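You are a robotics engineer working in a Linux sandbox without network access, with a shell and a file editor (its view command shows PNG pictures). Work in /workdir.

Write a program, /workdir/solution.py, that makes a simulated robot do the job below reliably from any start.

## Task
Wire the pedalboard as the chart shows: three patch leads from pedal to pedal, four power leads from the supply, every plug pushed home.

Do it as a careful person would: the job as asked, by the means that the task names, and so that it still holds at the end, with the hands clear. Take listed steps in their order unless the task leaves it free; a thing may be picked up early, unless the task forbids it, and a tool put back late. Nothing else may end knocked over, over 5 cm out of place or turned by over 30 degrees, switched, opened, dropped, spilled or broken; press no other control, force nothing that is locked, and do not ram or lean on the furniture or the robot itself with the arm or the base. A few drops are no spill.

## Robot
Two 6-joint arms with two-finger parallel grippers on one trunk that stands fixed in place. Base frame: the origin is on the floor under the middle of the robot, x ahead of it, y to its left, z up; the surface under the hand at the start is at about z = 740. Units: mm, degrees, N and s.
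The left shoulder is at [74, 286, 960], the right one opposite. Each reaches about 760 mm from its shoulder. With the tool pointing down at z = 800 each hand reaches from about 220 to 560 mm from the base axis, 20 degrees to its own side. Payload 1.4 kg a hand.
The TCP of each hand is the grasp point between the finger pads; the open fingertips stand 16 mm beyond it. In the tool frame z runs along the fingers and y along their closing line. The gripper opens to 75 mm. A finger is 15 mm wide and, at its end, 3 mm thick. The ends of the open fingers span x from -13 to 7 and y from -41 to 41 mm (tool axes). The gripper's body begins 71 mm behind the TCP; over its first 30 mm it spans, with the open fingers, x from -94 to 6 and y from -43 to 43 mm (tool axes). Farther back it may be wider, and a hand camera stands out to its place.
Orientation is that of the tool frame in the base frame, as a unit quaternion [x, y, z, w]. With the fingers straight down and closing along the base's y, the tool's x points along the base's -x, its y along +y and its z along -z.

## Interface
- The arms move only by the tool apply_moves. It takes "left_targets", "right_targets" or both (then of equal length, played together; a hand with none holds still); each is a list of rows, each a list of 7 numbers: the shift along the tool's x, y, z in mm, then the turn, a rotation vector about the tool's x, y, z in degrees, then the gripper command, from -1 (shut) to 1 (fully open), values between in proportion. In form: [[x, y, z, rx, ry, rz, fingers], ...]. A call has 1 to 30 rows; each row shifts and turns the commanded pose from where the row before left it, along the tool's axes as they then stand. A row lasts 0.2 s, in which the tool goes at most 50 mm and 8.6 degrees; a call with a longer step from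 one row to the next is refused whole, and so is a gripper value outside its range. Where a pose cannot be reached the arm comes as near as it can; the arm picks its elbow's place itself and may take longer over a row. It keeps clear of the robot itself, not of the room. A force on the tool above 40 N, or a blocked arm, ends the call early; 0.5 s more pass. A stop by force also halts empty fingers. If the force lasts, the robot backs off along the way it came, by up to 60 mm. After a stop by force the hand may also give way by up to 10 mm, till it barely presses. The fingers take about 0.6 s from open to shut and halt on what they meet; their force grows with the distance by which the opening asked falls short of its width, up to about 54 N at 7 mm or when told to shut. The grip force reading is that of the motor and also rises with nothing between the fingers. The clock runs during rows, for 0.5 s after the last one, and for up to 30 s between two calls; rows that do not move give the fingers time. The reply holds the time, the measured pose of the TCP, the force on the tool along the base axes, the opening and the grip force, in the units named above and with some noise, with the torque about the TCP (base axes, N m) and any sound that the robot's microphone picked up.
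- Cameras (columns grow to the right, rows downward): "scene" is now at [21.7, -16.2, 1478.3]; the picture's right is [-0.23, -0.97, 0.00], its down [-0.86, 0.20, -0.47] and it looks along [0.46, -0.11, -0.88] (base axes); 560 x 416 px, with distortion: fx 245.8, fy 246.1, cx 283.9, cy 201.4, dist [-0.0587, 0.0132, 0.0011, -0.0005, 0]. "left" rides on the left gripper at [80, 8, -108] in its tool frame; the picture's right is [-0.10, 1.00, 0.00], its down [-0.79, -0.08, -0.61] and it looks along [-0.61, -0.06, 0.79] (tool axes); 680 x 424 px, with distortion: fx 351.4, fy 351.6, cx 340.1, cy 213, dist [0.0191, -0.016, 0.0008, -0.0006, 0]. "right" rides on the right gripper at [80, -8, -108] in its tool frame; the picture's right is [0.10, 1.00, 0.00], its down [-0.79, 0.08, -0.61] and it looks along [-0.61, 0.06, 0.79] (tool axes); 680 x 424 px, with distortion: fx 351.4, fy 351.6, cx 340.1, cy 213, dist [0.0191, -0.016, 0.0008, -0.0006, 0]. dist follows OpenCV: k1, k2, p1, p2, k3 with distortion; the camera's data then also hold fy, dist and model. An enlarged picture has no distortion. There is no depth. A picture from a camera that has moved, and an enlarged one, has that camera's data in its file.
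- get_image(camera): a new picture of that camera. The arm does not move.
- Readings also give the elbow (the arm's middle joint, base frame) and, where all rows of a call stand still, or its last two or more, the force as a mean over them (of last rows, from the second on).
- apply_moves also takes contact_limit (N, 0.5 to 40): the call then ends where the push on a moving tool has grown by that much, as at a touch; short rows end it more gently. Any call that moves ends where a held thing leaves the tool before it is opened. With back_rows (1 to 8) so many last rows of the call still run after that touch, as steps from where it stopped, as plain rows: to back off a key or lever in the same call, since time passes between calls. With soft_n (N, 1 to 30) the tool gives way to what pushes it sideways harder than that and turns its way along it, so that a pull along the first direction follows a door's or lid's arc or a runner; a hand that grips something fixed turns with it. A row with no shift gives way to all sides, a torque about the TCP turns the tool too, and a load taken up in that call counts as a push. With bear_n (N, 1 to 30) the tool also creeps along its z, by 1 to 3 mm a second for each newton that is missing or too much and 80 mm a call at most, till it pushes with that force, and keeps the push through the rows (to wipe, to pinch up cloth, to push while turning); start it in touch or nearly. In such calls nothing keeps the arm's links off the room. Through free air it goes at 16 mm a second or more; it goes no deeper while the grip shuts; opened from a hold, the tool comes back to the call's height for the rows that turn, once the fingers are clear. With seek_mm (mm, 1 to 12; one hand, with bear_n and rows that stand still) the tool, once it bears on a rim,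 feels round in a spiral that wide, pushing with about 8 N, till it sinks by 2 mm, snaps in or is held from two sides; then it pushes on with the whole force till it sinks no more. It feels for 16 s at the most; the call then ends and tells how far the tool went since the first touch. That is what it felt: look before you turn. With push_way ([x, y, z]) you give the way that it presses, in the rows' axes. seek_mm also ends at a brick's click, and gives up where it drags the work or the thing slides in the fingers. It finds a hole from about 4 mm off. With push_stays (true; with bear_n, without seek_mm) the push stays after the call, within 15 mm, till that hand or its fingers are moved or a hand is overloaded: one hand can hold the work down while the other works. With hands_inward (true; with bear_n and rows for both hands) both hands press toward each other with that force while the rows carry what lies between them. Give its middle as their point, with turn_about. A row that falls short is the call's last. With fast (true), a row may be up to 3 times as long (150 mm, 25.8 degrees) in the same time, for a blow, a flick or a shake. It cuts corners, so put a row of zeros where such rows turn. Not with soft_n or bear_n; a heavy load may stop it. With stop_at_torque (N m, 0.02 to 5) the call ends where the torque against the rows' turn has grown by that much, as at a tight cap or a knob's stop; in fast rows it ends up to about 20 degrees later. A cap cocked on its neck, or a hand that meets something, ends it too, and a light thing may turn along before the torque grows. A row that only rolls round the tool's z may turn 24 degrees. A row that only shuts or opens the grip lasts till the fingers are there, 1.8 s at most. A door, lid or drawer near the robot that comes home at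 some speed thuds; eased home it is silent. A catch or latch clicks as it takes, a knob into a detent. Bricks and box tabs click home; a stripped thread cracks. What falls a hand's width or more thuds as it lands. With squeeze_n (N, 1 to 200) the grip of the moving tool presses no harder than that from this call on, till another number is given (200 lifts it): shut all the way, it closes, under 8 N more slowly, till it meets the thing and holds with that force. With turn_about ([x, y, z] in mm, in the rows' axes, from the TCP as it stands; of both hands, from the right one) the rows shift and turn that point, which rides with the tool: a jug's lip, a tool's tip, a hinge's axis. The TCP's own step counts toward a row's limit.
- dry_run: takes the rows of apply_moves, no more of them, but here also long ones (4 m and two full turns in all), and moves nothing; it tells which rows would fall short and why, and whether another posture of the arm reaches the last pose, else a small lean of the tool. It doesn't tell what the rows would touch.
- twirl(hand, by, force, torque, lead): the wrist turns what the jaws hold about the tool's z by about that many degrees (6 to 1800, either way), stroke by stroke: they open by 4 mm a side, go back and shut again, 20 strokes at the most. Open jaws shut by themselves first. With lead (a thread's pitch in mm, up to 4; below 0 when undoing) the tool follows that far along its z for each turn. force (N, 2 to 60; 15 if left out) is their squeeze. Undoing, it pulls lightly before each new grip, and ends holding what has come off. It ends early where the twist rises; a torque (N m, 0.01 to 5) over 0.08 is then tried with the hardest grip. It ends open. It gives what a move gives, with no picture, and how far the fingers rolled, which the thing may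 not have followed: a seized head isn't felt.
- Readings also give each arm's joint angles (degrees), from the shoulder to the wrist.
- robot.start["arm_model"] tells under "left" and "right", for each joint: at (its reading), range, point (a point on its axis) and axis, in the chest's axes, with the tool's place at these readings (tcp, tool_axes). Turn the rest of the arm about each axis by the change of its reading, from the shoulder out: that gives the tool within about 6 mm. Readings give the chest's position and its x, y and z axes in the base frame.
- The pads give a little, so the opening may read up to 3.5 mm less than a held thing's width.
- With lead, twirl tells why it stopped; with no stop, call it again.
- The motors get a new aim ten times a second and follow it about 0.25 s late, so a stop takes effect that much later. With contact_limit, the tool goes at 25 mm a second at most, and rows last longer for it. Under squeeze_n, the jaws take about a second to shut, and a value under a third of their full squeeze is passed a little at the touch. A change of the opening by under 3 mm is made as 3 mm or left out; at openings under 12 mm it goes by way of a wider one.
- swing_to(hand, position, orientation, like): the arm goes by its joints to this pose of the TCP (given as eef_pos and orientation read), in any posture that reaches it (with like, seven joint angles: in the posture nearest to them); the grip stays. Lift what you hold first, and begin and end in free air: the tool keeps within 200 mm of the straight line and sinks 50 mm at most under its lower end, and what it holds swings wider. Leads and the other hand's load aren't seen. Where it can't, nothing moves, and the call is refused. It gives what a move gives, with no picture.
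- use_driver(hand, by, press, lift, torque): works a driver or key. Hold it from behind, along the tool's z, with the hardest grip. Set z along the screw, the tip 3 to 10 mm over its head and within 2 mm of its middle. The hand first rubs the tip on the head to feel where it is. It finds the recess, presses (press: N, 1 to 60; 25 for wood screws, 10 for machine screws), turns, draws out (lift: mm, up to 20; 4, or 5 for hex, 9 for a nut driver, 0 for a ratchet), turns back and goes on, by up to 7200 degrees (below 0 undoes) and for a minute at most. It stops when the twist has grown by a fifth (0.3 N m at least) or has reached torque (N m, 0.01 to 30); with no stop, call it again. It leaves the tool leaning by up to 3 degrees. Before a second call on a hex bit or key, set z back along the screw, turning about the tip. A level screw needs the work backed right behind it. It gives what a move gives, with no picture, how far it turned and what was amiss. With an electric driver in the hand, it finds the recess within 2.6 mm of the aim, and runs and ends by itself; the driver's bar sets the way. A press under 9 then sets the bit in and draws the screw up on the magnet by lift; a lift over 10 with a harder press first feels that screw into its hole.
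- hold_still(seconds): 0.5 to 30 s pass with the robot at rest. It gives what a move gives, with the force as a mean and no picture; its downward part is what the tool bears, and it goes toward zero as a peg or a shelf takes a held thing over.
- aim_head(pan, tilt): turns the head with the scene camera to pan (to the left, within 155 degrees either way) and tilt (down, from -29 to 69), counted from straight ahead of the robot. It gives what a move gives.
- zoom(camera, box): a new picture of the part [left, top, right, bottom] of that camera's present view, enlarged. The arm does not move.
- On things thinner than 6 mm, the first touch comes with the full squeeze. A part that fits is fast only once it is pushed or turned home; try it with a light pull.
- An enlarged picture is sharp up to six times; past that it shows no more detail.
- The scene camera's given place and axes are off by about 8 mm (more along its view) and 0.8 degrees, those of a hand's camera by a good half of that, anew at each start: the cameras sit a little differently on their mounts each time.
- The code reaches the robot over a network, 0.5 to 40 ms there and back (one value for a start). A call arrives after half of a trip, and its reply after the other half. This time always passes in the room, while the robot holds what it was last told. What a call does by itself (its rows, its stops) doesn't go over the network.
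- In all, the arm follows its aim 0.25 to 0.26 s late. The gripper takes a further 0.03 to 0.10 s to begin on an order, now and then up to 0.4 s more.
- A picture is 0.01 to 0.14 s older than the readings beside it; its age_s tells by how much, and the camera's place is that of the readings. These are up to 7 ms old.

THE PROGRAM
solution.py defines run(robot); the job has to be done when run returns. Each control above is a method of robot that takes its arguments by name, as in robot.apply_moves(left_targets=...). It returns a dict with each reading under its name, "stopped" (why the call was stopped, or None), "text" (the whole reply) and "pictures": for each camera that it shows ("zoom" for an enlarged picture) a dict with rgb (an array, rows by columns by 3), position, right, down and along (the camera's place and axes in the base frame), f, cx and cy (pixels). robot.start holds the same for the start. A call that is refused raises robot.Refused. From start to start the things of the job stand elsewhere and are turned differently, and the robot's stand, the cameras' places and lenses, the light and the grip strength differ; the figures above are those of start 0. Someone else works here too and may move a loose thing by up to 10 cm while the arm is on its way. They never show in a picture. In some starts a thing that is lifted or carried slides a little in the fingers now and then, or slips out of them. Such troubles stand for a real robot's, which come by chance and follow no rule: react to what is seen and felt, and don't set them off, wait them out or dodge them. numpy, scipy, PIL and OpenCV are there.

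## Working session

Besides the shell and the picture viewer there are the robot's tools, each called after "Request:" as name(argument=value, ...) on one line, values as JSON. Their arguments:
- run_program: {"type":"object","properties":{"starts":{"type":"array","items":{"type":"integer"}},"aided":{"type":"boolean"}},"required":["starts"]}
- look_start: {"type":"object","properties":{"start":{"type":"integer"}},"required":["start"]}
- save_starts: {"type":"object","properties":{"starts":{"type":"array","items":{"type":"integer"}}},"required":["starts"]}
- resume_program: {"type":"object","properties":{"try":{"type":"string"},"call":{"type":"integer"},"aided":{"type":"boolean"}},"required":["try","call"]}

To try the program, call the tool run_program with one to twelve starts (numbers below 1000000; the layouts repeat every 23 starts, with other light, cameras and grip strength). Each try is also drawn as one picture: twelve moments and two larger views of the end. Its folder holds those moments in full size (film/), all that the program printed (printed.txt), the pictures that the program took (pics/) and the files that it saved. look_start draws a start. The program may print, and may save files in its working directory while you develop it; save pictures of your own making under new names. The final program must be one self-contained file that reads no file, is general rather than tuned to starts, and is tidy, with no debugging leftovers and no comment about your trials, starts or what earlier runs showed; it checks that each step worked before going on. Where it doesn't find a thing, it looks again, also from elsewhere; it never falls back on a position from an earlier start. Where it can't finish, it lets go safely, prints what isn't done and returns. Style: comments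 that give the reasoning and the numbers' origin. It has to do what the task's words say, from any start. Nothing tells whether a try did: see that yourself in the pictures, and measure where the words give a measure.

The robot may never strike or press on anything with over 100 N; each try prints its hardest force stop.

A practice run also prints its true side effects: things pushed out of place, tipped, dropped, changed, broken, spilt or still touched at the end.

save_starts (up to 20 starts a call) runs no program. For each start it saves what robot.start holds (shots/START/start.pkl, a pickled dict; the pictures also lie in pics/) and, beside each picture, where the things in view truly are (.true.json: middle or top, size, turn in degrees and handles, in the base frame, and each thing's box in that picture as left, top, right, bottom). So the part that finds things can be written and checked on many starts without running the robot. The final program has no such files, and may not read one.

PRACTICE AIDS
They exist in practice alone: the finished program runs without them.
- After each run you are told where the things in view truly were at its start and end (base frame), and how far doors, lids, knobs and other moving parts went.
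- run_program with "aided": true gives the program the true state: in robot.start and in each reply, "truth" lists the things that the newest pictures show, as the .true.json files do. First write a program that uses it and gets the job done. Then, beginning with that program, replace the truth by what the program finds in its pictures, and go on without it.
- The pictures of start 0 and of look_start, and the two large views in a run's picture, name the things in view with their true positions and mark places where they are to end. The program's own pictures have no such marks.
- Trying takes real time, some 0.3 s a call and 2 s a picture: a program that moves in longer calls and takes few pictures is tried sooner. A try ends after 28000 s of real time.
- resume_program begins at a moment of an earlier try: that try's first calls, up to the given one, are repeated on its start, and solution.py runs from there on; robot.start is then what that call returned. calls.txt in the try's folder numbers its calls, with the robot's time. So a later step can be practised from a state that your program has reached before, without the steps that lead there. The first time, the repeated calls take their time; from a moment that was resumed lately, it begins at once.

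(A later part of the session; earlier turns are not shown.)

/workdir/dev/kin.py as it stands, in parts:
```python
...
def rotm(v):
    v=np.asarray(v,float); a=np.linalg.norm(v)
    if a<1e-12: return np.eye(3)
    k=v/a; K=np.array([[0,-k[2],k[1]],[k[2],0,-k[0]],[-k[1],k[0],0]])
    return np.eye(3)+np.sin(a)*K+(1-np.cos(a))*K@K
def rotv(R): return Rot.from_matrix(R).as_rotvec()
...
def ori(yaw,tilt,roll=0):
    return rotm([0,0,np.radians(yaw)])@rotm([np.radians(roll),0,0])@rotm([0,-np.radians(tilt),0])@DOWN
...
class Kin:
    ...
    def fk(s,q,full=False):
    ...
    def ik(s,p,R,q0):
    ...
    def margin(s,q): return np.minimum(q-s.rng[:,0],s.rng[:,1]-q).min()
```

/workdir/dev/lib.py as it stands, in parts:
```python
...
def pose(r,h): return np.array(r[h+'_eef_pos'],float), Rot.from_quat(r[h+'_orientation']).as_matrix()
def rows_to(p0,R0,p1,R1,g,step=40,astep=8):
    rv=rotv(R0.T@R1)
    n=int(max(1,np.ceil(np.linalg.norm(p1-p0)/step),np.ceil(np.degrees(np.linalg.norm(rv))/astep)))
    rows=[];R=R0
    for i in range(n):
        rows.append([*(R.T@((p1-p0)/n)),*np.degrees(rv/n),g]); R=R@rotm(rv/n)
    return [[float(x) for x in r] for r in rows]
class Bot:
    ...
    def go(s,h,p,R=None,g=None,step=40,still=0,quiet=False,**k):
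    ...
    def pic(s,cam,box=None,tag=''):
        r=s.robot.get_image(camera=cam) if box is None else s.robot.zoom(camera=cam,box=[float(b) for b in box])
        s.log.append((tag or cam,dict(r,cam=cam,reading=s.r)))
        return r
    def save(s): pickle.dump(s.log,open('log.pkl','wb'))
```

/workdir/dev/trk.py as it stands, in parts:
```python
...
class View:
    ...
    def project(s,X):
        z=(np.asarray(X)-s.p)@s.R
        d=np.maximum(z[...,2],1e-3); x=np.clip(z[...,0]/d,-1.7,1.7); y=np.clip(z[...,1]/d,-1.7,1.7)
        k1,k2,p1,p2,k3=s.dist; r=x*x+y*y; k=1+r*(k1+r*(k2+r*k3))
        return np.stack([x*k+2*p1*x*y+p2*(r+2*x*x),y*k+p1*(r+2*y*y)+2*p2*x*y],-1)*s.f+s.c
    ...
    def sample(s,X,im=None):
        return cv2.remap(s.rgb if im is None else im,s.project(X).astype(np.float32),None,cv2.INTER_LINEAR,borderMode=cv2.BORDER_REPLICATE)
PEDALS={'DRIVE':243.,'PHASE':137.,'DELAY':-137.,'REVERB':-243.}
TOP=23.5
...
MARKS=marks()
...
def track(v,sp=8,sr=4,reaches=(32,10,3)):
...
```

```bash
cd /workdir; cat >> dev/trk.py <<'E'
def find_board(v,z=804.):
    x,y=np.mgrid[250:900:4,-600:600:4]
    hsv=cv2.cvtColor(v.sample(np.dstack([x,y,0*x+z])),cv2.COLOR_RGB2HSV_FULL).astype(float)
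    hue=hsv[...,0]*360/256
    best=(0,)
    paint=[cv2.blur(np.float32((np.abs((hue-h+180)%360-180)<w)&(hsv[...,1]>s)),(22,28)) for h,w,s in((0,14,110),(46,14,110),(132,35,70),(262,28,70))]
    for yaw in np.radians(np.arange(-40,41,1.)):
        t=sum(cv2.warpAffine(m,np.array([[1,0,-d*np.cos(yaw)/4],[0,1,d*np.sin(yaw)/4]]),m.shape[::-1]) for m,d in zip(paint,PEDALS.values()))
        i=np.unravel_index(t.argmax(),t.shape)
        if t[i]>best[0]: best=(t[i],np.array([x[i],y[i],z]),yaw)
    B=rotm([0,0,best[2]])
    return best[0],best[1]-B@[52,0,TOP],B
def box_round(v,X,pad=0):
    px=v.project(X); return [*np.maximum(px.min(0)-pad,0),*np.minimum(px.max(0)+pad,v.size)]
E
cat > solution.py <<'E'
import sys; sys.path.insert(0,'/workdir/dev')
from lib import *
from trk import *
def run(robot):
    b=Bot(robot)
    K={h:Kin(robot.start,h) for h in('left','right')}
    b.go('left',[170,480,1000],ori(30,0),quiet=True); b.go('right',[170,-480,1000],ori(-30,0),quiet=True)
    robot.aim_head(pan=0,tilt=62)
    v=View(b.pic('scene')['pictures']['scene'])
    sc,o,B=find_board(v); print(sc,o,np.degrees(rotv(B)))
    b.log.append(('board',(o,B)))
    for y0,y1 in((-300,300),):
        b.pic('scene',box_round(v,np.array([[x,y,z] for x in(-10,130) for y in(y0,y1) for z in(-40,30)])@B.T+o),tag='zb')
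    for y0,y1 in((-480,40),(-40,480)):
        b.pic('scene',box_round(v,np.array([[x,y,-40] for x in(-350,40) for y in(y0,y1)])@B.T+o),tag='zt')
    rng=np.random.default_rng(int(abs(o[0]*10+o[1])))
    for h,s in(('right',-1),('left',1)):
        n=0; P=[]
        while len(P)<16:
            if len(P)<6: L=np.array([rng.uniform(-80,-30),s*rng.uniform(-40,280),rng.uniform(20,70)]); yaw=rng.uniform(-8,8); tilt=rng.uniform(20,30)
            elif len(P)<9: L=np.array([rng.uniform(-150,-30),s*rng.uniform(-40,280),rng.uniform(80,200)]); yaw=rng.uniform(-30,30); tilt=rng.uniform(0,30)
            else:
                yaw=rng.choice([-1,1])*rng.uniform(45,90); L=np.array([rng.uniform(-220,-90),-np.sign(yaw)*rng.uniform(-50,330),rng.uniform(10,60)]);  tilt=rng.uniform(20,30)
            p=o+B@L; R=B@ori(yaw,tilt)
            az=np.degrees(np.arctan2(p[1]-300*s,p[0]-60))
            q,e=K[h].ik(p,R,[-az*s,30,100,40,90,(az-yaw)*(-1 if h=='left' else 1)*-1])
            if e<0.5 and K[h].margin(q)>4 and q[2]>20: P.append((yaw,p,R))
        for yaw,p,R in P[:9]+sorted(P[9:],key=lambda a:a[0]):
            b.go(h,p,R,g=float(rng.choice([-0.7,-0.3,1])),still=2,quiet=True); b.pic(h)
        b.go(h,b.cmd[h][0]+[0,0,100],quiet=True)
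        b.go(h,[170,480*s,1000],ori(30*s,0),g=1,quiet=True)
    b.save()
E
```

```text
(no output)
```

Request:
run_program(starts=[0,2,7,12,21,23], aided=true)

```text
start 0: the program ran to its end; ended at 80 s after 75 calls; force stops 0; side effects: none; picture: runs/006_start0/film.png
truly, at the start (base frame, mm): orange patch lead middle [298.0, 83.0, 743.0]; orange patch plug middle [319.0, 184.0, 746.0], turned -54.0 degrees; orange patch plug middle [281.0, -19.0, 747.0], turned 136.0 degrees; orange patch lead middle [313.0, -253.0, 743.0]; orange patch plug middle [321.0, -151.0, 746.0], turned -164.0 degrees; orange patch plug middle [305.0, -356.0, 746.0], turned -164.0 degrees; blue patch lead middle [276.0, 11.0, 743.0]; blue patch plug middle [274.0, 193.0, 746.0], turned 168.0 degrees; blue patch plug middle [278.0, -166.0, 746.0], turned -165.0 degrees; black power lead middle [356.0, 87.0, 742.0]; black power plug middle [372.0, 238.0, 745.0], turned -176.0 degrees; black power plug middle [340.0, -64.0, 745.0], turned -176.0 degrees; white power lead middle [441.0, -301.0, 742.0]; white power plug middle [442.0, -192.0, 745.0], turned -167.0 degrees; white power plug middle [440.0, -410.0, 745.0], turned -169.0 degrees; white power lead middle [459.0, 19.0, 742.0]
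truly, at the end (base frame, mm): orange patch lead middle [298.0, 83.0, 743.0]; orange patch plug middle [319.0, 184.0, 746.0], turned -54.0 degrees; orange patch plug middle [281.0, -19.0, 747.0], turned 136.0 degrees; orange patch lead middle [313.0, -253.0, 743.0]; orange patch plug middle [321.0, -151.0, 746.0], turned -164.0 degrees; orange patch plug middle [305.0, -356.0, 746.0], turned -164.0 degrees; blue patch lead middle [276.0, 11.0, 743.0]; blue patch plug middle [274.0, 193.0, 746.0], turned 168.0 degrees; blue patch plug middle [278.0, -166.0, 746.0], turned -165.0 degrees; black power lead middle [356.0, 87.0, 742.0]; black power plug middle [372.0, 238.0, 745.0], turned -176.0 degrees; black power plug middle [340.0, -64.0, 745.0], turned -176.0 degrees; white power lead middle [441.0, -301.0, 742.0]; white power plug middle [442.0, -192.0, 745.0], turned -167.0 degrees; white power plug middle [440.0, -410.0, 745.0], turned -169.0 degrees; white power lead middle [459.0, 19.0, 742.0]
3.5994163 [486.031677   -93.81477383 780.5       ] [0. 0. 2.]

start 2: the program ran to its end; ended at 71 s after 75 calls; force stops 0; side effects: none; picture: runs/006_start2/film.png
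truly, at the start (base frame, mm): orange patch lead middle [235.0, 128.0, 743.0]; orange patch plug middle [204.0, 226.0, 746.0], turned -142.0 degrees; orange patch plug middle [266.0, 30.0, 746.0], turned -142.0 degrees; orange patch lead middle [234.0, -231.0, 747.0]; orange patch plug middle [257.0, -131.0, 746.0], turned 168.0 degrees; orange patch plug middle [218.0, -333.0, 747.0], turned -14.0 degrees; blue patch lead middle [237.0, -167.0, 743.0]; blue patch plug middle [217.0, 12.0, 746.0], turned -156.0 degrees; blue patch plug middle [256.0, -346.0, 746.0], turned -158.0 degrees; black power lead middle [347.0, -5.0, 742.0]; black power plug middle [327.0, 146.0, 745.0], turned -163.0 degrees; black power plug middle [366.0, -156.0, 745.0], turned -165.0 degrees; white power lead middle [330.0, -181.0, 742.0]; white power plug middle [328.0, -72.0, 745.0], turned -166.0 degrees; white power plug middle [333.0, -290.0, 745.0], turned -167.0 degrees; white power lead middle [371.0, 137.0, 742.0]
truly, at the end (base frame, mm): orange patch lead middle [235.0, 128.0, 743.0]; orange patch plug middle [204.0, 226.0, 746.0], turned -142.0 degrees; orange patch plug middle [266.0, 30.0, 746.0], turned -142.0 degrees; orange patch lead middle [234.0, -231.0, 747.0]; orange patch plug middle [257.0, -131.0, 746.0], turned 168.0 degrees; orange patch plug middle [218.0, -333.0, 747.0], turned -14.0 degrees; blue patch lead middle [237.0, -167.0, 743.0]; blue patch plug middle [217.0, 12.0, 746.0], turned -156.0 degrees; blue patch plug middle [256.0, -346.0, 746.0], turned -158.0 degrees; black power lead middle [347.0, -5.0, 742.0]; black power plug middle [327.0, 146.0, 745.0], turned -163.0 degrees; black power plug middle [366.0, -156.0, 745.0], turned -165.0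 degrees; white power lead middle [330.0, -181.0, 742.0]; white power plug middle [328.0, -72.0, 745.0], turned -166.0 degrees; white power plug middle [333.0, -290.0, 745.0], turned -167.0 degrees; white power lead middle [371.0, 137.0, 742.0]
3.5523539 [394.00791985 -59.09247487 780.5       ] [ 0.  0. -1.]

start 7: the program ran to its end; ended at 77 s after 75 calls; force stops 0; side effects: none; picture: runs/006_start7/film.png
truly, at the start (base frame, mm): orange patch lead middle [301.0, 280.0, 743.0]; orange patch plug middle [318.0, 382.0, 746.0], turned -84.0 degrees; orange patch plug middle [283.0, 178.0, 747.0], turned 134.0 degrees; orange patch lead middle [332.0, -20.0, 743.0]; orange patch plug middle [332.0, 83.0, 746.0], turned -160.0 degrees; orange patch plug middle [332.0, -123.0, 746.0], turned -160.0 degrees; blue patch lead middle [262.0, 191.0, 743.0]; blue patch plug middle [247.0, 370.0, 746.0], turned -159.0 degrees; blue patch plug middle [277.0, 12.0, 746.0], turned -157.0 degrees; black power lead middle [436.0, 126.0, 742.0]; black power plug middle [447.0, 278.0, 745.0], turned -174.0 degrees; black power plug middle [425.0, -26.0, 745.0], turned -174.0 degrees; white power lead middle [326.0, -98.0, 744.0]; white power plug middle [363.0, 4.0, 745.0], turned -176.0 degrees; white power plug middle [297.0, -204.0, 745.0], turned -179.0 degrees; white power lead middle [396.0, 276.0, 742.0]
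truly, at the end (base frame, mm): orange patch lead middle [301.0, 280.0, 743.0]; orange patch plug middle [318.0, 382.0, 746.0], turned -84.0 degrees; orange patch plug middle [283.0, 178.0, 747.0], turned 134.0 degrees; orange patch lead middle [332.0, -20.0, 743.0]; orange patch plug middle [332.0, 83.0, 746.0], turned -160.0 degrees; orange patch plug middle [332.0, -123.0, 746.0], turned -160.0 degrees; blue patch lead middle [262.0, 191.0, 743.0]; blue patch plug middle [247.0, 370.0, 746.0], turned -159.0 degrees; blue patch plug middle [277.0, 12.0, 746.0], turned -157.0 degrees; black power lead middle [436.0, 126.0, 742.0]; black power plug middle [447.0, 278.0, 745.0], turned -174.0 degrees; black power plug middle [425.0, -26.0, 745.0], turned -174.0 degrees; white power lead middle [326.0, -98.0, 744.0]; white power plug middle [363.0, 4.0, 745.0], turned -176.0 degrees; white power plug middle [297.0, -204.0, 745.0], turned -179.0 degrees; white power lead middle [396.0, 276.0, 742.0]
3.5491261 [506.12666939 111.62733663 780.5       ] [ 0.  0. -4.]

start 12: the program ran to its end; ended at 72 s after 75 calls; force stops 0; side effects: none; picture: runs/006_start12/film.png
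truly, at the start (base frame, mm): orange patch lead middle [268.0, 303.0, 743.0]; orange patch plug middle [257.0, 405.0, 746.0], turned -153.0 degrees; orange patch plug middle [279.0, 200.0, 746.0], turned -153.0 degrees; orange patch lead middle [261.0, -47.0, 743.0]; orange patch plug middle [280.0, 54.0, 746.0], turned -170.0 degrees; orange patch plug middle [242.0, -148.0, 746.0], turned -170.0 degrees; blue patch lead middle [218.0, 216.0, 743.0]; blue patch plug middle [216.0, 396.0, 746.0], turned -161.0 degrees; blue patch plug middle [220.0, 36.0, 746.0], turned -161.0 degrees; black power lead middle [324.0, 257.0, 742.0]; black power plug middle [316.0, 409.0, 745.0], turned -167.0 degrees; black power plug middle [336.0, 105.0, 745.0], turned -166.0 degrees; white power lead middle [324.0, -60.0, 742.0]; white power plug middle [324.0, 50.0, 745.0], turned -167.0 degrees; white power plug middle [324.0, -168.0, 745.0], turned -168.0 degrees; white power lead middle [356.0, 329.0, 742.0]
truly, at the end (base frame, mm): orange patch lead middle [268.0, 303.0, 743.0]; orange patch plug middle [257.0, 405.0, 746.0], turned -153.0 degrees; orange patch plug middle [279.0, 200.0, 746.0], turned -153.0 degrees; orange patch lead middle [261.0, -47.0, 743.0]; orange patch plug middle [280.0, 54.0, 746.0], turned -170.0 degrees; orange patch plug middle [242.0, -148.0, 746.0], turned -170.0 degrees; blue patch lead middle [218.0, 216.0, 743.0]; blue patch plug middle [216.0, 396.0, 746.0], turned -161.0 degrees; blue patch plug middle [220.0, 36.0, 746.0], turned -161.0 degrees; black power lead middle [324.0, 257.0, 742.0]; black power plug middle [316.0, 409.0, 745.0], turned -167.0 degrees; black power plug middle [336.0, 105.0, 745.0], turned -166.0 degrees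; white power lead middle [324.0, -60.0, 742.0]; white power plug middle [324.0, 50.0, 745.0], turned -167.0 degrees; white power plug middle [324.0, -168.0, 745.0], turned -168.0 degrees; white power lead middle [356.0, 329.0, 742.0]
3.554191 [422.1978757  156.53209862 780.5       ] [ 0.  0. -5.]

start 21: the program ran to its end; ended at 75 s after 75 calls; force stops 0; side effects: none; picture: runs/006_start21/film.png
truly, at the start (base frame, mm): orange patch lead middle [418.0, 115.0, 743.0]; orange patch plug middle [416.0, 218.0, 746.0], turned -158.0 degrees; orange patch plug middle [420.0, 12.0, 746.0], turned -158.0 degrees; orange patch lead middle [410.0, -218.0, 743.0]; orange patch plug middle [427.0, -116.0, 746.0], turned -169.0 degrees; orange patch plug middle [393.0, -319.0, 746.0], turned -169.0 degrees; blue patch lead middle [354.0, 91.0, 743.0]; blue patch plug middle [372.0, 270.0, 746.0], turned -168.0 degrees; blue patch plug middle [336.0, -88.0, 746.0], turned -167.0 degrees; black power lead middle [460.0, 135.0, 742.0]; black power plug middle [450.0, 287.0, 745.0], turned -166.0 degrees; black power plug middle [471.0, -17.0, 745.0], turned -166.0 degrees; white power lead middle [455.0, -233.0, 742.0]; white power plug middle [464.0, -125.0, 745.0], turned -172.0 degrees; white power plug middle [445.0, -342.0, 745.0], turned -173.0 degrees; white power lead middle [500.0, 160.0, 742.0]
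truly, at the end (base frame, mm): orange patch lead middle [418.0, 115.0, 743.0]; orange patch plug middle [416.0, 218.0, 746.0], turned -158.0 degrees; orange patch plug middle [420.0, 12.0, 746.0], turned -158.0 degrees; orange patch lead middle [410.0, -218.0, 743.0]; orange patch plug middle [427.0, -116.0, 746.0], turned -169.0 degrees; orange patch plug middle [393.0, -319.0, 746.0], turned -169.0 degrees; blue patch lead middle [354.0, 91.0, 743.0]; blue patch plug middle [372.0, 270.0, 746.0], turned -168.0 degrees; blue patch plug middle [336.0, -88.0, 746.0], turned -167.0 degrees; black power lead middle [460.0, 135.0, 742.0]; black power plug middle [450.0, 287.0, 745.0], turned -166.0 degrees; black power plug middle [471.0, -17.0, 745.0], turned -166.0 degrees; white power lead middle [455.0, -233.0, 742.0]; white power plug middle [464.0, -125.0, 745.0], turned -172.0 degrees; white power plug middle [445.0, -342.0, 745.0], turned -173.0 degrees; white power lead middle [500.0, 160.0, 742.0]
3.6206133 [538.07126419  -6.72146972 780.5       ] [0. 0. 3.]

start 23: the program ran to its end; ended at 83 s after 75 calls; force stops 0; side effects: none; picture: runs/006_start23/film.png
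truly, at the start (base frame, mm): orange patch lead middle [298.0, 83.0, 743.0]; orange patch plug middle [319.0, 184.0, 746.0], turned -54.0 degrees; orange patch plug middle [281.0, -19.0, 747.0], turned 136.0 degrees; orange patch lead middle [313.0, -253.0, 743.0]; orange patch plug middle [321.0, -151.0, 746.0], turned -164.0 degrees; orange patch plug middle [305.0, -356.0, 746.0], turned -164.0 degrees; blue patch lead middle [276.0, 11.0, 743.0]; blue patch plug middle [274.0, 193.0, 746.0], turned 168.0 degrees; blue patch plug middle [278.0, -166.0, 746.0], turned -165.0 degrees; black power lead middle [357.0, 87.0, 742.0]; black power plug middle [372.0, 238.0, 745.0], turned -176.0 degrees; black power plug middle [340.0, -64.0, 745.0], turned -176.0 degrees; white power lead middle [441.0, -301.0, 742.0]; white power plug middle [442.0, -192.0, 745.0], turned -168.0 degrees; white power plug middle [440.0, -410.0, 745.0], turned -169.0 degrees; white power lead middle [459.0, 19.0, 742.0]
truly, at the end (base frame, mm): orange patch lead middle [298.0, 83.0, 743.0]; orange patch plug middle [319.0, 184.0, 746.0], turned -54.0 degrees; orange patch plug middle [281.0, -19.0, 747.0], turned 136.0 degrees; orange patch lead middle [313.0, -253.0, 743.0]; orange patch plug middle [321.0, -151.0, 746.0], turned -164.0 degrees; orange patch plug middle [305.0, -356.0, 746.0], turned -164.0 degrees; blue patch lead middle [276.0, 11.0, 743.0]; blue patch plug middle [274.0, 193.0, 746.0], turned 168.0 degrees; blue patch plug middle [278.0, -166.0, 746.0], turned -165.0 degrees; black power lead middle [357.0, 87.0, 742.0]; black power plug middle [372.0, 238.0, 745.0], turned -176.0 degrees; black power plug middle [340.0, -64.0, 745.0], turned -176.0 degrees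; white power lead middle [441.0, -301.0, 742.0]; white power plug middle [442.0, -192.0, 745.0], turned -168.0 degrees; white power plug middle [440.0, -410.0, 745.0], turned -169.0 degrees; white power lead middle [459.0, 19.0, 742.0]
3.5791872 [ 494.07126419 -106.72146972  780.5       ] [0. 0. 3.]
```

```bash
cd /workdir; cat > dev/cal1.py <<'E'
import sys,pickle,time; sys.path.insert(0,'/workdir/dev')
from trk import *
D={}
for st in (0,2,7,12,21,23):
    log=pickle.load(open(f'runs/006_start{st}/log.pkl','rb'))
    o,B=log[2][1]; out=[]
    for tag,r in log[3:]:
        if tag=='zt': continue
        v=View(list(r['pictures'].values())[0]); pg,Rg=v.p,v.R; v.p=(v.p-o)@B; v.R=B.T@v.R; p0,R0=v.p,v.R
        a=track(v,sp=10 if tag!='zb' else 8,sr=4 if tag!='zb' else 1)
        if a is None: print(st,tag,'none',p0.round()); continue
        m,H,n=a
        if tag=='zb':
            print(st,len(m),(n<3).sum(),np.median(n).round(2),(v.p-p0).round(1),np.degrees(rotv(v.R@R0.T)).round(2))
            B=Rg@v.R.T; yaw=rotv(B)[2]; o=pg-B@v.p; B=rotm([0,0,yaw]); print(o.round(1),np.degrees(yaw))
        if (n<3).sum()<8: print(st,tag,'few',len(m),(n<3).sum(),p0.round()); continue
        v.rgb=None
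        out.append(dict(cam=r['cam'],v=v,m=[x for x,e in zip(m,n) if e<6],pg=pg,Rg=Rg,reading={k:x for k,x in r.items() if k not in('pictures','reading','truth')} if 'right_eef_pos' in r else {k:x for k,x in r['reading'].items() if k not in ('pictures','truth')}))
    s=dict(log[0][1]); s.pop('pictures')
    D[st]=dict(start=s,o=o,B=B,views=out)
pickle.dump(D,open('dev/cal1.pkl','wb'))
E
python3 dev/cal1.py
cat > dev/cal2.py <<'E'
import sys,pickle,time; sys.path.insert(0,'/workdir/dev')
from trk import *
D=pickle.load(open('dev/cal1.pkl','rb'))
V=[w for d in D.values() for w in d['views'] if w['cam']!='scene']
X=np.array([m[1] for m in MARKS]); X0=X.copy(); N=len(X)
# BA: landmarks free (weak prior), cameras eliminated
for it in range(6):
    A=np.eye(3*N)/1.0**2; b=((X0-X)/1.0**2).ravel(); st=[]; al=[]
    for w in V:
        v=w['v']; k=np.array([a[0] for a in w['m']]); px=np.array([a[1] for a in w['m']]); P=X[k]; uv=v.project(P)
        Jx=np.stack([(v.project(P+0.01*e)-uv)/0.01 for e in np.eye(3)],-1)
        Jc=np.concatenate([-Jx,np.stack([(v.project(P-1e-4*np.cross(e,P-v.p))-uv)/1e-4 for e in np.eye(3)],-1)],-1)
        sg=np.hypot(0.15,0.05*v.f[0]/((P-v.p)@v.R[:,2])); e=(px-uv); n=np.linalg.norm(e,axis=1)/sg; al+=list(np.linalg.norm(e,axis=1))
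        W=np.repeat(1/(1+(n/3)**2)/sg,2); Jc=Jc.reshape(-1,6)*W[:,None]; e=e.ravel()*W
        JX=np.zeros((len(k),2,N,3)); JX[np.arange(len(k)),:,k]=Jx; JX=JX.reshape(-1,3*N)*W[:,None]
        Hi=np.linalg.inv(Jc.T@Jc+np.diag([1e-2]*3+[100]*3)); Pm=np.eye(len(e))-Jc@Hi@Jc.T
        A+=JX.T@Pm@JX; b+=JX.T@Pm@e; st.append((Hi@Jc.T,JX,e)); w['H']=Jc.T@Jc
    d=np.linalg.solve(A,b); X+=d.reshape(-1,3)
    for w,(G,JX,e) in zip(V,st):
        c=G@(e-JX@d); v=w['v']; v.p=v.p+c[:3]; v.R=rotm(c[3:])@v.R
    print(np.median(al))
print(' '.join(f'{m[0]}{(x-m[1]).round(2).tolist()}' for m,x in zip(MARKS,X)))
pickle.dump((D,X),open('dev/cal2.pkl','wb'))
E
python3 dev/cal2.py
```

```text
0 53 52 0.69 [-20.2  22.3   7.8] [-0.44 -0.5  -0.98]
[ 502.5 -102.   767.6] 2.9758239851730015
0 right none [-287. -390.  119.]
0 right none [-126.  -58.  126.]
0 right none [-158. -132.   95.]
0 left none [-226.   81.   93.]
0 left few 7 7 [-210.  407.  111.]
2 53 52 0.66 [ -5.2  -3.8 -19.9] [ 0.38 -0.72  0.36]
[390.3 -62.1 796.1] -1.3608996152368527
7 53 52 0.54 [-1.3 -4.2  5. ] [ 0.   -0.05  0.37]
[507.9 112.6 775.1] -4.374857710685802
7 right few 3 2 [-201. -299.   95.]
7 left few 7 4 [-184.  395.   93.]
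7 left few 6 4 [-204.  205.   90.]
12 53 52 0.63 [-13.8  19.4   2.5] [-0.31 -0.02 -1.83]
[429.7 152.8 778.8] -3.172842342510137
12 left few 6 5 [-139.  209.   94.]
12 left few 10 7 [-256.  269.   79.]
12 left none [-173.  408.   84.]
21 53 52 0.58 [-14.  -32.4   7.8] [-0.11  0.26  3.74]
[554.1  -6.6 775. ] -0.7424285777404904
23 53 52 0.56 [-8.8  3.7 -4.3] [0.22 0.75 0.11]
[ 512.1 -113.1  791.6] 2.889956824553232
23 right few 6 6 [-245. -167.   85.]
23 left none [-218.  440.  114.]
23 left none [-255.  375.   90.]
0.25012787147006976
0.0633880779567016
0.05765539804243543
0.057477410414662485
0.057326699600802986
0.05723263943598333
DRIVE[0.22, -0.21, 0.49] DRIVEINf[-0.0, 0.08, -0.31] DRIVEINt[-0.02, 0.22, -0.14] DRIVEINr[-0.27, 0.08, 0.22] DRIVE9Vf[0.03, 0.2, -0.13] DRIVE9Vt[0.06, 0.04, -0.15] DRIVE9Vr[-0.24, 0.05, 0.2] DRIVEOUTf[0.03, -0.07, -0.19] DRIVEOUTt[0.02, -0.06, -0.16] DRIVEOUTr[-0.25, 0.01, 0.21] PHASE[0.16, -0.3, 0.47] PHASEINf[0.03, -0.02, -0.37] PHASEINt[0.18, 0.06, -0.14] PHASEINr[-0.24, -0.02, 0.22] PHASE9Vf[0.04, 0.1, -0.14] PHASE9Vt[0.22, -0.08, -0.1] PHASE9Vr[-0.24, -0.05, 0.23] PHASEOUTf[0.05, -0.16, -0.2] PHASEOUTt[0.2, -0.14, -0.16] PHASEOUTr[-0.24, -0.07, 0.23] DELAY[0.31, 0.64, 0.46] DELAYINf[0.07, -0.09, -0.33] DELAYINt[-0.04, -0.05, -0.13] DELAYINr[-0.23, -0.09, 0.24] DELAY9Vf[0.06, 0.08, -0.13] DELAY9Vt[0.07, -0.11, -0.14] DELAY9Vr[-0.24, -0.07, 0.25] DELAYOUTf[0.06, -0.15, -0.19] DELAYOUTt[0.05, -0.16, -0.14] DELAYOUTr[-0.23, -0.04, 0.24] REVERB[0.16, -0.11, 0.44] REVERBINf[0.07, -0.02, -0.37] REVERBINt[-0.04, 0.05, -0.16] REVERBINr[-0.25, -0.0, 0.25] REVERB9Vf[0.07, 0.18, -0.15] REVERB9Vt[0.1, -0.01, -0.16] REVERB9Vr[-0.24, 0.03, 0.24] REVERBOUTf[0.07, -0.02, -0.21] REVERBOUTt[0.07, -0.03, -0.16] REVERBOUTr[-0.23, 0.09, 0.22] S1f[0.06, -0.13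, -0.19] S1t[0.26, -0.1, -0.1] S1r[-0.28, -0.1, 0.27] S2f[0.04, 0.28, -0.06] S2t[0.44, 0.34, -0.11] S2r[-0.28, -0.11, 0.26] S3f[0.06, 0.25, -0.2] S3t[0.27, 0.3, -0.11] S3r[-0.28, -0.11, 0.26] S4f[0.06, 0.1, -0.44] S4t[0.21, 0.29, -0.13] S4r[-0.27, -0.11, 0.26] SUP[0.26, -0.64, 0.06]
```

```bash
cd /workdir; cat > dev/cal3.py <<'E'
import sys,pickle,time; sys.path.insert(0,'/workdir/dev')
from trk import *
from scipy.optimize import least_squares
np.set_printoptions(precision=2,suppress=True,linewidth=200)
D,X=pickle.load(open('dev/cal2.pkl','rb'))
# gauge
top=np.array([m[1][2]==TOP for m in MARKS]); rg=np.array([m[0][-1]=='r' for m in MARKS])
k=np.polyfit(X[top,0],X[top,2],1)[0]; G=rotm([0,k,0]); t=-(X[rg]@G.T).mean(0)+[-0.4,0,0]
Xg=X@G.T+t
mode=sys.argv[1]
def model(K,w,h,par):
    q=np.array(w['reading'][h+'_joint angles'])[J]
    p,R,P,A=K.fk(q,True)
    d=par[:6].copy()
    if 'g' in mode:
        # gravity torque with rough masses
        pts=[(P[1]+P[2])/2,P[2],(P[2]+P[3])/2,P[3],P[4],P[5],P[5]+R[:,2]*50]; ms=[0.5,0.5,0.4,0.35,0.35,0.35,0.6]; first=[1,1,2,2,3,4,5]
        tau=np.array([sum(m*np.cross(x-P[i],[0,0,-9.81e-3])@A[i] for x,m,f in zip(pts,ms,first) if f>=i) for i in range(6)])
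        d+=tau*par[18:24]
    p2,R2=K.fk(q+d)
    if 't' in mode: 
        pass
    Q=R2@R.T
    pc=p2+Q@(w['pg']-p); Rc=Q@w['Rg']
    M=rotm(np.radians(par[9:12]))
    pc=p2+R2@(M@(R2.T@(pc-p2))+par[6:9]); Rc=R2@M@R2.T@Rc
    if 'b' in mode:
        Qb=rotm(np.radians(par[15:18])); pc=P[0]+Qb@(pc-P[0])+par[12:15]; Rc=Qb@Rc
    return pc,Rc,p
for st,d in D.items():
    Ks={h:Kin(d['start'],h) for h in('left','right')}
    W=[w for w in d['views'] if w['cam']!='scene' and len(w['m'])>=10]
    def res(x,raw=False):
        o=d['o']+x[:3]; B=rotm([0,0,np.radians(x[3])])@d['B']; out=[]
        for w in W:
            h=w['cam']; pc,Rc,p=model(Ks[h],w,h,x[4:28] if h=='left' else x[28:])
            pm=B@(G@w['v'].p+t)+o; Rm=B@G@w['v'].R
            dR=Rm@Rc.T; arm=Rc@[0,-13,135]
            out.append(np.r_[pm+dR@arm-pc-arm,np.degrees(rotv(dR))])
        out=np.array(out)
        if raw: return out
        pr=np.r_[[3]*6,[4]*3,[3 if 't' in mode else .5]*3,[3]*3,[1]*3,[1]*6]
        return np.r_[(out/np.array([.5]*3+[.15]*3)).ravel(),x[4:]/np.r_[pr,pr]]
    x=least_squares(res,np.zeros(52),loss='soft_l1').x
    r=res(x,True)
    print(st,len(W),'rms',np.sqrt((r**2).mean(0)),'med',np.median(np.abs(r),0),'board',d['o']+x[:3])
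    if len(sys.argv)>2:
        for a in(x[4:28],x[28:]): print('   dq',a[:6],'mount',a[6:12],'base',a[12:18] if 'b' in mode else '','g',a[18:] if 'g' in mode else '')
E
for m in x t b g tg tgb; do echo mode $m; python3 dev/cal3.py $m; done; python3 dev/cal3.py tg v
```

```text
mode x
0 26 rms [1.68 5.51 0.68 0.35 0.12 0.51] med [0.59 0.47 0.18 0.1  0.05 0.11] board [ 510.81 -125.29  777.12]
2 32 rms [1.09 0.9  0.45 0.22 0.18 0.13] med [0.45 0.81 0.3  0.12 0.06 0.09] board [387.75 -60.27 776.22]
7 29 rms [0.47 0.87 0.55 0.16 0.13 0.1 ] med [0.33 0.5  0.32 0.11 0.08 0.07] board [499.64 112.47 775.43]
12 27 rms [0.58 0.78 0.63 0.19 0.15 0.12] med [0.25 0.31 0.29 0.13 0.11 0.07] board [422.98 144.49 782.22]
21 32 rms [0.91 0.83 0.93 0.23 0.17 0.16] med [0.48 0.49 0.36 0.16 0.11 0.09] board [547.29 -14.03 771.54]
23 26 rms [1.4  1.07 0.37 0.15 0.13 0.11] med [0.73 0.63 0.26 0.11 0.1  0.09] board [ 513.38 -126.13  776.76]
mode t
0 26 rms [1.69 5.51 0.68 0.34 0.12 0.51] med [0.6  0.47 0.18 0.1  0.05 0.11] board [ 510.81 -125.33  777.05]
2 32 rms [1.1  0.89 0.45 0.22 0.18 0.13] med [0.45 0.8  0.3  0.12 0.06 0.09] board [387.7  -60.23 776.14]
7 29 rms [0.47 0.86 0.55 0.16 0.13 0.1 ] med [0.33 0.5  0.31 0.11 0.08 0.07] board [499.62 112.46 775.41]
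12 27 rms [0.58 0.79 0.63 0.19 0.15 0.12] med [0.26 0.31 0.29 0.13 0.11 0.07] board [422.99 144.55 782.22]
21 32 rms [0.92 0.83 0.93 0.23 0.17 0.16] med [0.48 0.49 0.36 0.16 0.1  0.08] board [547.27 -14.02 771.55]
23 26 rms [1.4  1.07 0.37 0.15 0.13 0.11] med [0.73 0.63 0.25 0.11 0.1  0.09] board [ 513.35 -126.11  776.69]
mode b
0 26 rms [1.31 5.62 0.62 0.3  0.13 0.51] med [0.18 0.56 0.22 0.03 0.08 0.12] board [ 512.51 -123.17  781.53]
2 32 rms [0.47 0.52 0.23 0.07 0.16 0.13] med [0.26 0.38 0.19 0.04 0.09 0.1 ] board [388.87 -60.04 780.89]
7 29 rms [0.38 0.6  0.36 0.04 0.13 0.09] med [0.26 0.42 0.18 0.02 0.08 0.07] board [499.89 110.72 778.92]
12 27 rms [0.48 0.62 0.42 0.05 0.13 0.13] med [0.23 0.33 0.34 0.03 0.09 0.09] board [423.24 142.59 783.98]
21 32 rms [0.57 0.6  0.63 0.12 0.17 0.14] med [0.3  0.35 0.23 0.03 0.08 0.07] board [547.76 -12.48 777.82]
23 26 rms [0.48 0.73 0.39 0.08 0.12 0.11] med [0.28 0.47 0.17 0.04 0.1  0.08] board [ 513.51 -125.83  779.88]
mode g
0 26 rms [1.57 5.54 0.72 0.37 0.11 0.5 ] med [0.65 0.44 0.17 0.06 0.04 0.11] board [ 510.1  -122.96  779.32]
2 32 rms [1.18 0.82 0.34 0.2  0.12 0.12] med [0.52 0.64 0.18 0.11 0.07 0.09] board [387.12 -60.43 775.97]
7 29 rms [0.48 0.64 0.41 0.13 0.11 0.1 ] med [0.32 0.44 0.23 0.11 0.07 0.06] board [498.28 109.56 778.44]
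12 27 rms [0.48 0.78 0.49 0.16 0.11 0.13] med [0.2  0.29 0.33 0.08 0.07 0.1 ] board [422.13 143.48 781.12]
21 32 rms [0.57 0.62 0.86 0.2  0.18 0.14] med [0.28 0.33 0.37 0.18 0.1  0.08] board [545.73 -11.93 777.6 ]
23 26 rms [1.3  0.87 0.4  0.14 0.13 0.11] med [0.86 0.71 0.27 0.06 0.06 0.08] board [ 512.33 -123.18  779.44]
mode tg
Still running in the background as job /tmp/bash_jobs.1000/b089c0f151e0 (pid 1397).
```

```bash
cd /workdir; kill -- -$(cat /tmp/bash_jobs.1000/b089c0f151e0/pid); cat > dev/cal4.py <<'E'
import os; os.environ['OMP_NUM_THREADS']='1'; os.environ['OPENBLAS_NUM_THREADS']='1'
import sys,pickle,time; sys.path.insert(0,'/workdir/dev')
from trk import *
np.set_printoptions(precision=2,suppress=True,linewidth=220)
D,X=pickle.load(open('dev/cal2.pkl','rb'))
top=np.array([m[1][2]==TOP for m in MARKS]); rg=np.array([m[0][-1]=='r' for m in MARKS])
k=np.polyfit(X[top,0],X[top,2],1)[0]; G=rotm([0,k,0]); t=-(X[rg]@G.T).mean(0)+[-0.4,0,0]
mode=sys.argv[1]
def prep(K,w,h):
    q=np.array(w['reading'][h+'_joint angles'])[J]; p,R,P,A=K.fk(q,True)
    pts=[(P[1]+P[2])/2,P[2],(P[2]+P[3])/2,P[3],P[4],P[5],P[5]+R[:,2]*50]; ms=[0.5,0.5,0.4,0.35,0.35,0.35,0.6]; first=[1,1,2,2,3,4,5]
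    w['tau']=np.array([sum(m*np.cross(x-P[i],[0,0,-9.81e-3])@A[i] for x,m,f in zip(pts,ms,first) if f>=i) for i in range(6)]); w['q']=q; w['p0'],w['R0']=p,R
NP=42
def model(K,w,par):
    q=w['q']; tau=w['tau']
    d=par[:6]+tau*par[18:24]+np.tanh(tau/0.1)*par[24:30]+w['dir']*par[30:36]+(q-[0,30,90,40,90,0])/100*par[36:42]
    p2,R2,P,A=K.fk(q+d,True)
    M=R2@rotm(np.radians(par[9:12]))@w['R0'].T
    pc=p2+M@(w['pg']-w['p0'])+R2@par[6:9]; Rc=M@w['Rg']
    Qb=rotm(np.radians(par[15:18])); pc=P[0]+Qb@(pc-P[0])+par[12:15]; Rc=Qb@Rc
    A=A@Qb.T; P=P[0]+(P-P[0])@Qb.T+par[12:15]; R2=Qb@R2; p2=P[0]+Qb@(p2-P[0])
    c=pc+Rc@[0,-13,135]; r=np.pi/180
    tw=lambda a,o:np.vstack([np.cross(a,c-o).T*r,a.T]); sh=lambda a:np.vstack([a.T,0*a.T])
    Jq=tw(A,P)
    return c,Rc,np.hstack([Jq,sh(R2.T),tw(R2.T,p2),sh(np.eye(3)),tw(np.eye(3),P[0]),Jq*tau,Jq*np.tanh(tau/0.1),Jq*w['dir'],Jq*(q-[0,30,90,40,90,0])/100])
e=1e-4
pr=np.r_[[3]*6,[5]*3,[3 if 't' in mode else .5]*3,[3 if 'b' in mode else e]*3,[1 if 'b' in mode else e]*3,[1 if 'g' in mode else e]*6,[.5 if 's' in mode else e]*6,[.3 if 'd' in mode else e]*6,[1 if 'k' in mode else e]*6]
al=[]
for st,d in D.items():
    Ks={h:Kin(d['start'],h) for h in('left','right')}
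    W=[w for w in d['views'] if w['cam']!='scene']; last={}
    for w in W:
        prep(Ks[w['cam']],w,w['cam']); w['dir']=np.tanh((w['q']-last.get(w['cam'],w['q']))/1.); last[w['cam']]=w['q']
    W=[w for w in W if len(w['m'])>=10]
    x=np.zeros(4+2*NP); P0=1/np.r_[[100]*4,pr,pr]**2
    for it in range(12):
        H=np.diag(P0); g=-P0*x; R_=[]
        o=d['o']+x[:3]; B=rotm([0,0,np.radians(x[3])])@d['B']
        for w in W:
            a=4 if w['cam']=='left' else 4+NP
            c,Rc,Jp=model(Ks[w['cam']],w,x[a:a+NP])
            Rm=B@G@w['v'].R; cm=B@(G@w['v'].p+t)+o+Rm@[0,-13,135]
            r=np.r_[cm-c,np.degrees(rotv(Rm@Rc.T))]; R_.append(r)
            Jm=np.zeros((6,len(x))); Jm[:,a:a+NP]=Jp; Jm[:3,:3]=-np.eye(3); Jm[:,3]=-np.r_[np.cross([0,0,1],cm-o)*np.pi/180,0,0,1]
            T=np.eye(6); T[:3,3:]=-np.cross(np.eye(3),w['v'].R@[0,-13,135]); T[:3,3:]=np.cross(np.eye(3),w['v'].R@[0,-13,135]).T; T[3:]*=180/np.pi
            C=T@np.linalg.inv(w['H']+np.diag([1e-2]*3+[100]*3))@T.T+np.diag([.25]*3+[.06]*3)**2
            Wt=np.linalg.inv(C); Wt/=1+r@Wt@r/(20*max(1,4**(5-it)))
            H+=Jm.T@Wt@Jm; g+=Jm.T@Wt@r
        x+=np.linalg.solve(H,g)
    r=np.array(R_); al+=R_
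    if len(sys.argv)>2:
        print(st,len(W),'med',np.median(np.abs(r),0),'board',d['o']+x[:3])
        for a in(x[4:4+NP],x[4+NP:]): print('   dq',a[:6],'mount',a[6:12],'base',a[12:18],*[(n,a[i:i+6]) for n,i in zip('gsdk',(18,24,30,36)) if n in mode])
print(mode,'med',np.median(np.abs(al),0),'p90',np.percentile(np.abs(al),90,0))
E
for m in b bt bg bs bd bk bgs bgd bgsd bgsdk; do python3 dev/cal4.py $m; done; python3 dev/cal4.py bgd v | sed 's/array//g'
```

```text
b med [0.26 0.39 0.19 0.04 0.09 0.09] p90 [0.85 1.07 0.63 0.1  0.23 0.21]
bt med [0.26 0.4  0.19 0.04 0.09 0.09] p90 [0.85 1.07 0.64 0.1  0.23 0.21]
bg med [0.2  0.35 0.17 0.03 0.07 0.08] p90 [0.81 0.93 0.61 0.07 0.19 0.18]
bs med [0.25 0.4  0.19 0.03 0.08 0.09] p90 [0.82 1.03 0.65 0.09 0.24 0.18]
bd med [0.2  0.21 0.19 0.04 0.1  0.05] p90 [0.5  0.61 0.6  0.09 0.23 0.14]
bk med [0.23 0.3  0.15 0.03 0.07 0.06] p90 [0.74 0.93 0.56 0.07 0.18 0.19]
bgs med [0.2  0.35 0.17 0.03 0.07 0.09] p90 [0.77 0.93 0.61 0.07 0.18 0.19]
bgd med [0.16 0.19 0.15 0.03 0.06 0.04] p90 [0.49 0.64 0.47 0.07 0.16 0.13]
bgsd med [0.15 0.18 0.15 0.03 0.06 0.04] p90 [0.48 0.62 0.47 0.06 0.16 0.13]
bgsdk med [0.14 0.17 0.15 0.02 0.06 0.04] p90 [0.47 0.58 0.45 0.06 0.14 0.11]
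0 26 med [0.22 0.23 0.17 0.02 0.05 0.06] board [ 514.68 -121.25  779.93]
   dq [ 0.93 -0.3   0.37 -3.21  0.7  -4.48] mount [ 0.21 -1.04  4.95 -0.35 -0.28  0.14] base [-0.14 -3.35  1.2  -0.28 -0.39 -0.1 ] ('g', ([ 0.  ,  0.06, -0.01,  0.37,  1.4 , -0.  ])) ('d', ([-0.1 , -0.02, -0.02, -0.02, -0.06, -0.02]))
   dq [-0.16  0.96 -0.55 -0.07  2.65 -0.99] mount [-2.14  6.36 -2.3  -0.34 -0.17 -0.08] base [ 0.13  3.37 -1.21  0.04 -0.89 -0.02] ('g', ([0.  , 0.01, 0.08, 0.34, 0.91, 0.  ])) ('d', ([-0.14, -0.03, -0.01, -0.01, -0.01, -0.04]))
2 32 med [0.14 0.13 0.14 0.02 0.1  0.03] board [389.28 -59.3  782.31]
   dq [ 1.64  0.45  0.74  0.34  3.47 -1.72] mount [ 0.73  1.72 -2.67 -0.58 -0.63  0.01] base [-0.21 -2.56  2.64 -0.29 -1.04 -0.18] ('g', ([0.  , 0.05, 0.02, 0.54, 1.07, 0.  ])) ('d', ([-0.14, -0.01,  0.01,  0.  , -0.02, -0.02]))
   dq [-0.56  0.24  0.23  2.75 -0.83 -1.49] mount [-0.28 -1.07 -2.45 -0.25  0.13 -0.04] base [ 0.21  2.56 -2.62  0.04 -0.99 -0.06] ('g', ([0.  , 0.05, 0.02, 0.19, 0.51, 0.  ])) ('d', ([-0.14, -0.01,  0.01, -0.01, -0.04, -0.03]))
7 29 med [0.21 0.18 0.15 0.03 0.06 0.05] board [500.42 109.66 780.27]
   dq [ 0.06  0.02  0.28 -1.45 -0.07  2.34] mount [-5.7   2.47  8.03 -0.13 -0.39 -0.09] base [-0.06  0.8  -0.6   0.17 -0.69 -0.01] ('g', ([0.  , 0.03, 0.04, 0.21, 0.61, 0.  ])) ('d', ([-0.08,  0.01,  0.01,  0.01, -0.04, -0.03]))
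   dq [-0.2   0.76  0.64 -2.49 -0.03  2.03] mount [ 1.99 -2.53  1.23  0.09 -0.06  0.08] base [ 0.07 -0.8   0.59  0.03 -1.28 -0.02] ('g', ([0.  , 0.03, 0.04, 0.34, 0.38, 0.  ])) ('d', ([-0.11, -0.02, -0.01, -0.01, -0.09, -0.04]))
12 27 med [0.11 0.15 0.24 0.02 0.04 0.03] board [423.33 141.96 783.27]
   dq [ 0.77  0.46  0.19 -0.28  1.47  2.63] mount [ 0.63 -2.2  -2.5   0.6  -0.18 -0.06] base [-0.19  0.39  1.82 -0.05 -1.04 -0.09] ('g', ([0.  , 0.04, 0.04, 0.23, 1.27, 0.  ])) ('d', ([-0.15, -0.02, -0.01, -0.01, -0.06, -0.02]))
   dq [-0.83  0.29  0.08  0.99 -0.76  1.99] mount [ 2.21  6.37  3.77 -0.1   0.32  0.  ] base [ 0.19 -0.38 -1.82  0.05 -0.91 -0.09] ('g', ([ 0.  ,  0.04,  0.02,  0.28,  0.62, -0.  ])) ('d', ([-0.14, -0.03,  0.01,  0.  , -0.05, -0.04]))
21 32 med [0.16 0.3  0.12 0.03 0.05 0.06] board [548.1  -11.55 779.93]
   dq [-0.49  0.78  0.01 -1.26 -2.24 -0.54] mount [ 2.77  4.45 -4.84 -0.05  0.07 -0.  ] base [ 0.11  2.22  1.35  0.12 -1.21  0.05] ('g', ([ 0.  ,  0.02,  0.13,  0.22,  1.14, -0.  ])) ('d', ([-0.08,  0.  , -0.  , -0.02, -0.08, -0.05]))
   dq [-0.32  0.8  -0.45 -0.36 -1.22 -3.31] mount [ 1.   -1.2   1.23  0.3   0.12 -0.08] base [-0.1  -2.22 -1.36  0.13 -0.93 -0.04] ('g', ([0.  , 0.03, 0.04, 0.33, 0.56, 0.  ])) ('d', ([-0.08, -0.01,  0.  ,  0.01, -0.02, -0.01]))
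23 26 med [0.1  0.22 0.07 0.03 0.07 0.02] board [ 514.34 -123.49  780.37]
   dq [ 1.15 -0.34  0.08 -3.1   0.85 -4.53] mount [-1.8   0.93  1.05 -0.15  0.01  0.11] base [-0.1  -3.95  2.44 -0.11 -0.4  -0.13] ('g', ([ 0.  ,  0.06,  0.07,  0.14,  1.03, -0.  ])) ('d', ([-0.11, -0.01,  0.  , -0.01, -0.04,  0.  ]))
   dq [-0.22  0.51 -0.21  0.26  2.69 -1.01] mount [ 0.9  -0.71 -5.55  0.52  0.33 -0.06] base [ 0.1   3.96 -2.43  0.11 -0.92 -0.02] ('g', ([ 0.  ,  0.04,  0.01,  0.45,  1.45, -0.  ])) ('d', ([-0.13, -0.03, -0.02, -0.02, -0.06, -0.04]))
bgd med [0.16 0.19 0.15 0.03 0.06 0.04] p90 [0.49 0.64 0.47 0.07 0.16 0.13]
```

```bash
cd /workdir; cat > solution.py <<'E'
import sys; sys.path.insert(0,'/workdir/dev')
from lib import *
np.set_printoptions(precision=2,suppress=True,linewidth=200)
def run(robot):
    b=Bot(robot); h='left'
    K=Kin(robot.start,h)
    b.go('right',[170,-480,1000],ori(-30,0),quiet=True)
    r=b.go(h,[420,100,800],ori(0,25),g=-0.7,quiet=True)
    rng=np.random.default_rng(1)
    def qm(r): return np.array(r[h+'_joint angles'])[J]
    qc=K.ik(*b.cmd[h],qm(r))[0]
    out=[]
    def goq(qs,still=0,tag=''):
        nonlocal qc
        rows=[]; p,R=b.cmd[h]
        for q in qs:
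            p1,R1=K.fk(q); rows+=rows_to(p,R,p1,R1,-0.7); p,R=p1,R1
        rows+=[[0]*6+[-0.7]]*still
        q0=qm(b.r); b.r=robot.apply_moves(left_targets=rows); b.cmd[h]=(p,R)
        print(tag,'dc',qs[-1]-qc,'moved',qm(b.r)-q0,'off',qm(b.r)-qs[-1],'pos',pose(b.r,h)[0]-p,b.r['left_force']); qc=qs[-1]
    for s in (1,-1):
        for i in range(7): goq([qc+s*0.25*np.ones(6)],tag='step')
    for s in (1,-1,1,-1):
        goq([qc+s*0.4*np.ones(6)*k for k in range(1,7)],tag='ramp')
    for s in (1,-1): goq([qc+s*2.4*np.ones(6)],tag='jump')
    A=np.array([1,-1,-1,1,1,1])*0.8
    for i in range(4):
        q=qc+rng.normal(0,2,6)
        goq([q]+[q+A*a for a in (1.2,1.2,-1,-1,.8,.8,-.6,-.6,.4,.4,-.2,-.2,0)],tag='dither')
    print(robot.dry_run(left_targets=[[0,0,10,0,0,0,0]])['text'])
    b.go(h,[490-90,200,770],ori(0,25))
    r=b.go(h,[490-90,200,740],ori(0,25),contact_limit=5,step=3)
    print(r['text'])
    for i in range(2):
        r=robot.apply_moves(left_targets=[[0,0,0,0,0,0,-0.7]]*2); print(r['left_eef_pos'],r['left_force'])
    r=robot.apply_moves(left_targets=[[*(ori(0,25).T@[0,0,10]),0,0,0,-0.7]]*3); print(r['left_eef_pos'],r['left_orientation'],r['left_force'])
    r=robot.swing_to(hand='left',position=[400,200,800],orientation=Rot.from_matrix(ori(0,25)).as_quat().tolist()); print(r['left_eef_pos'],r['t'],r['text'][:200])
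E
```

```text
(no output)
```

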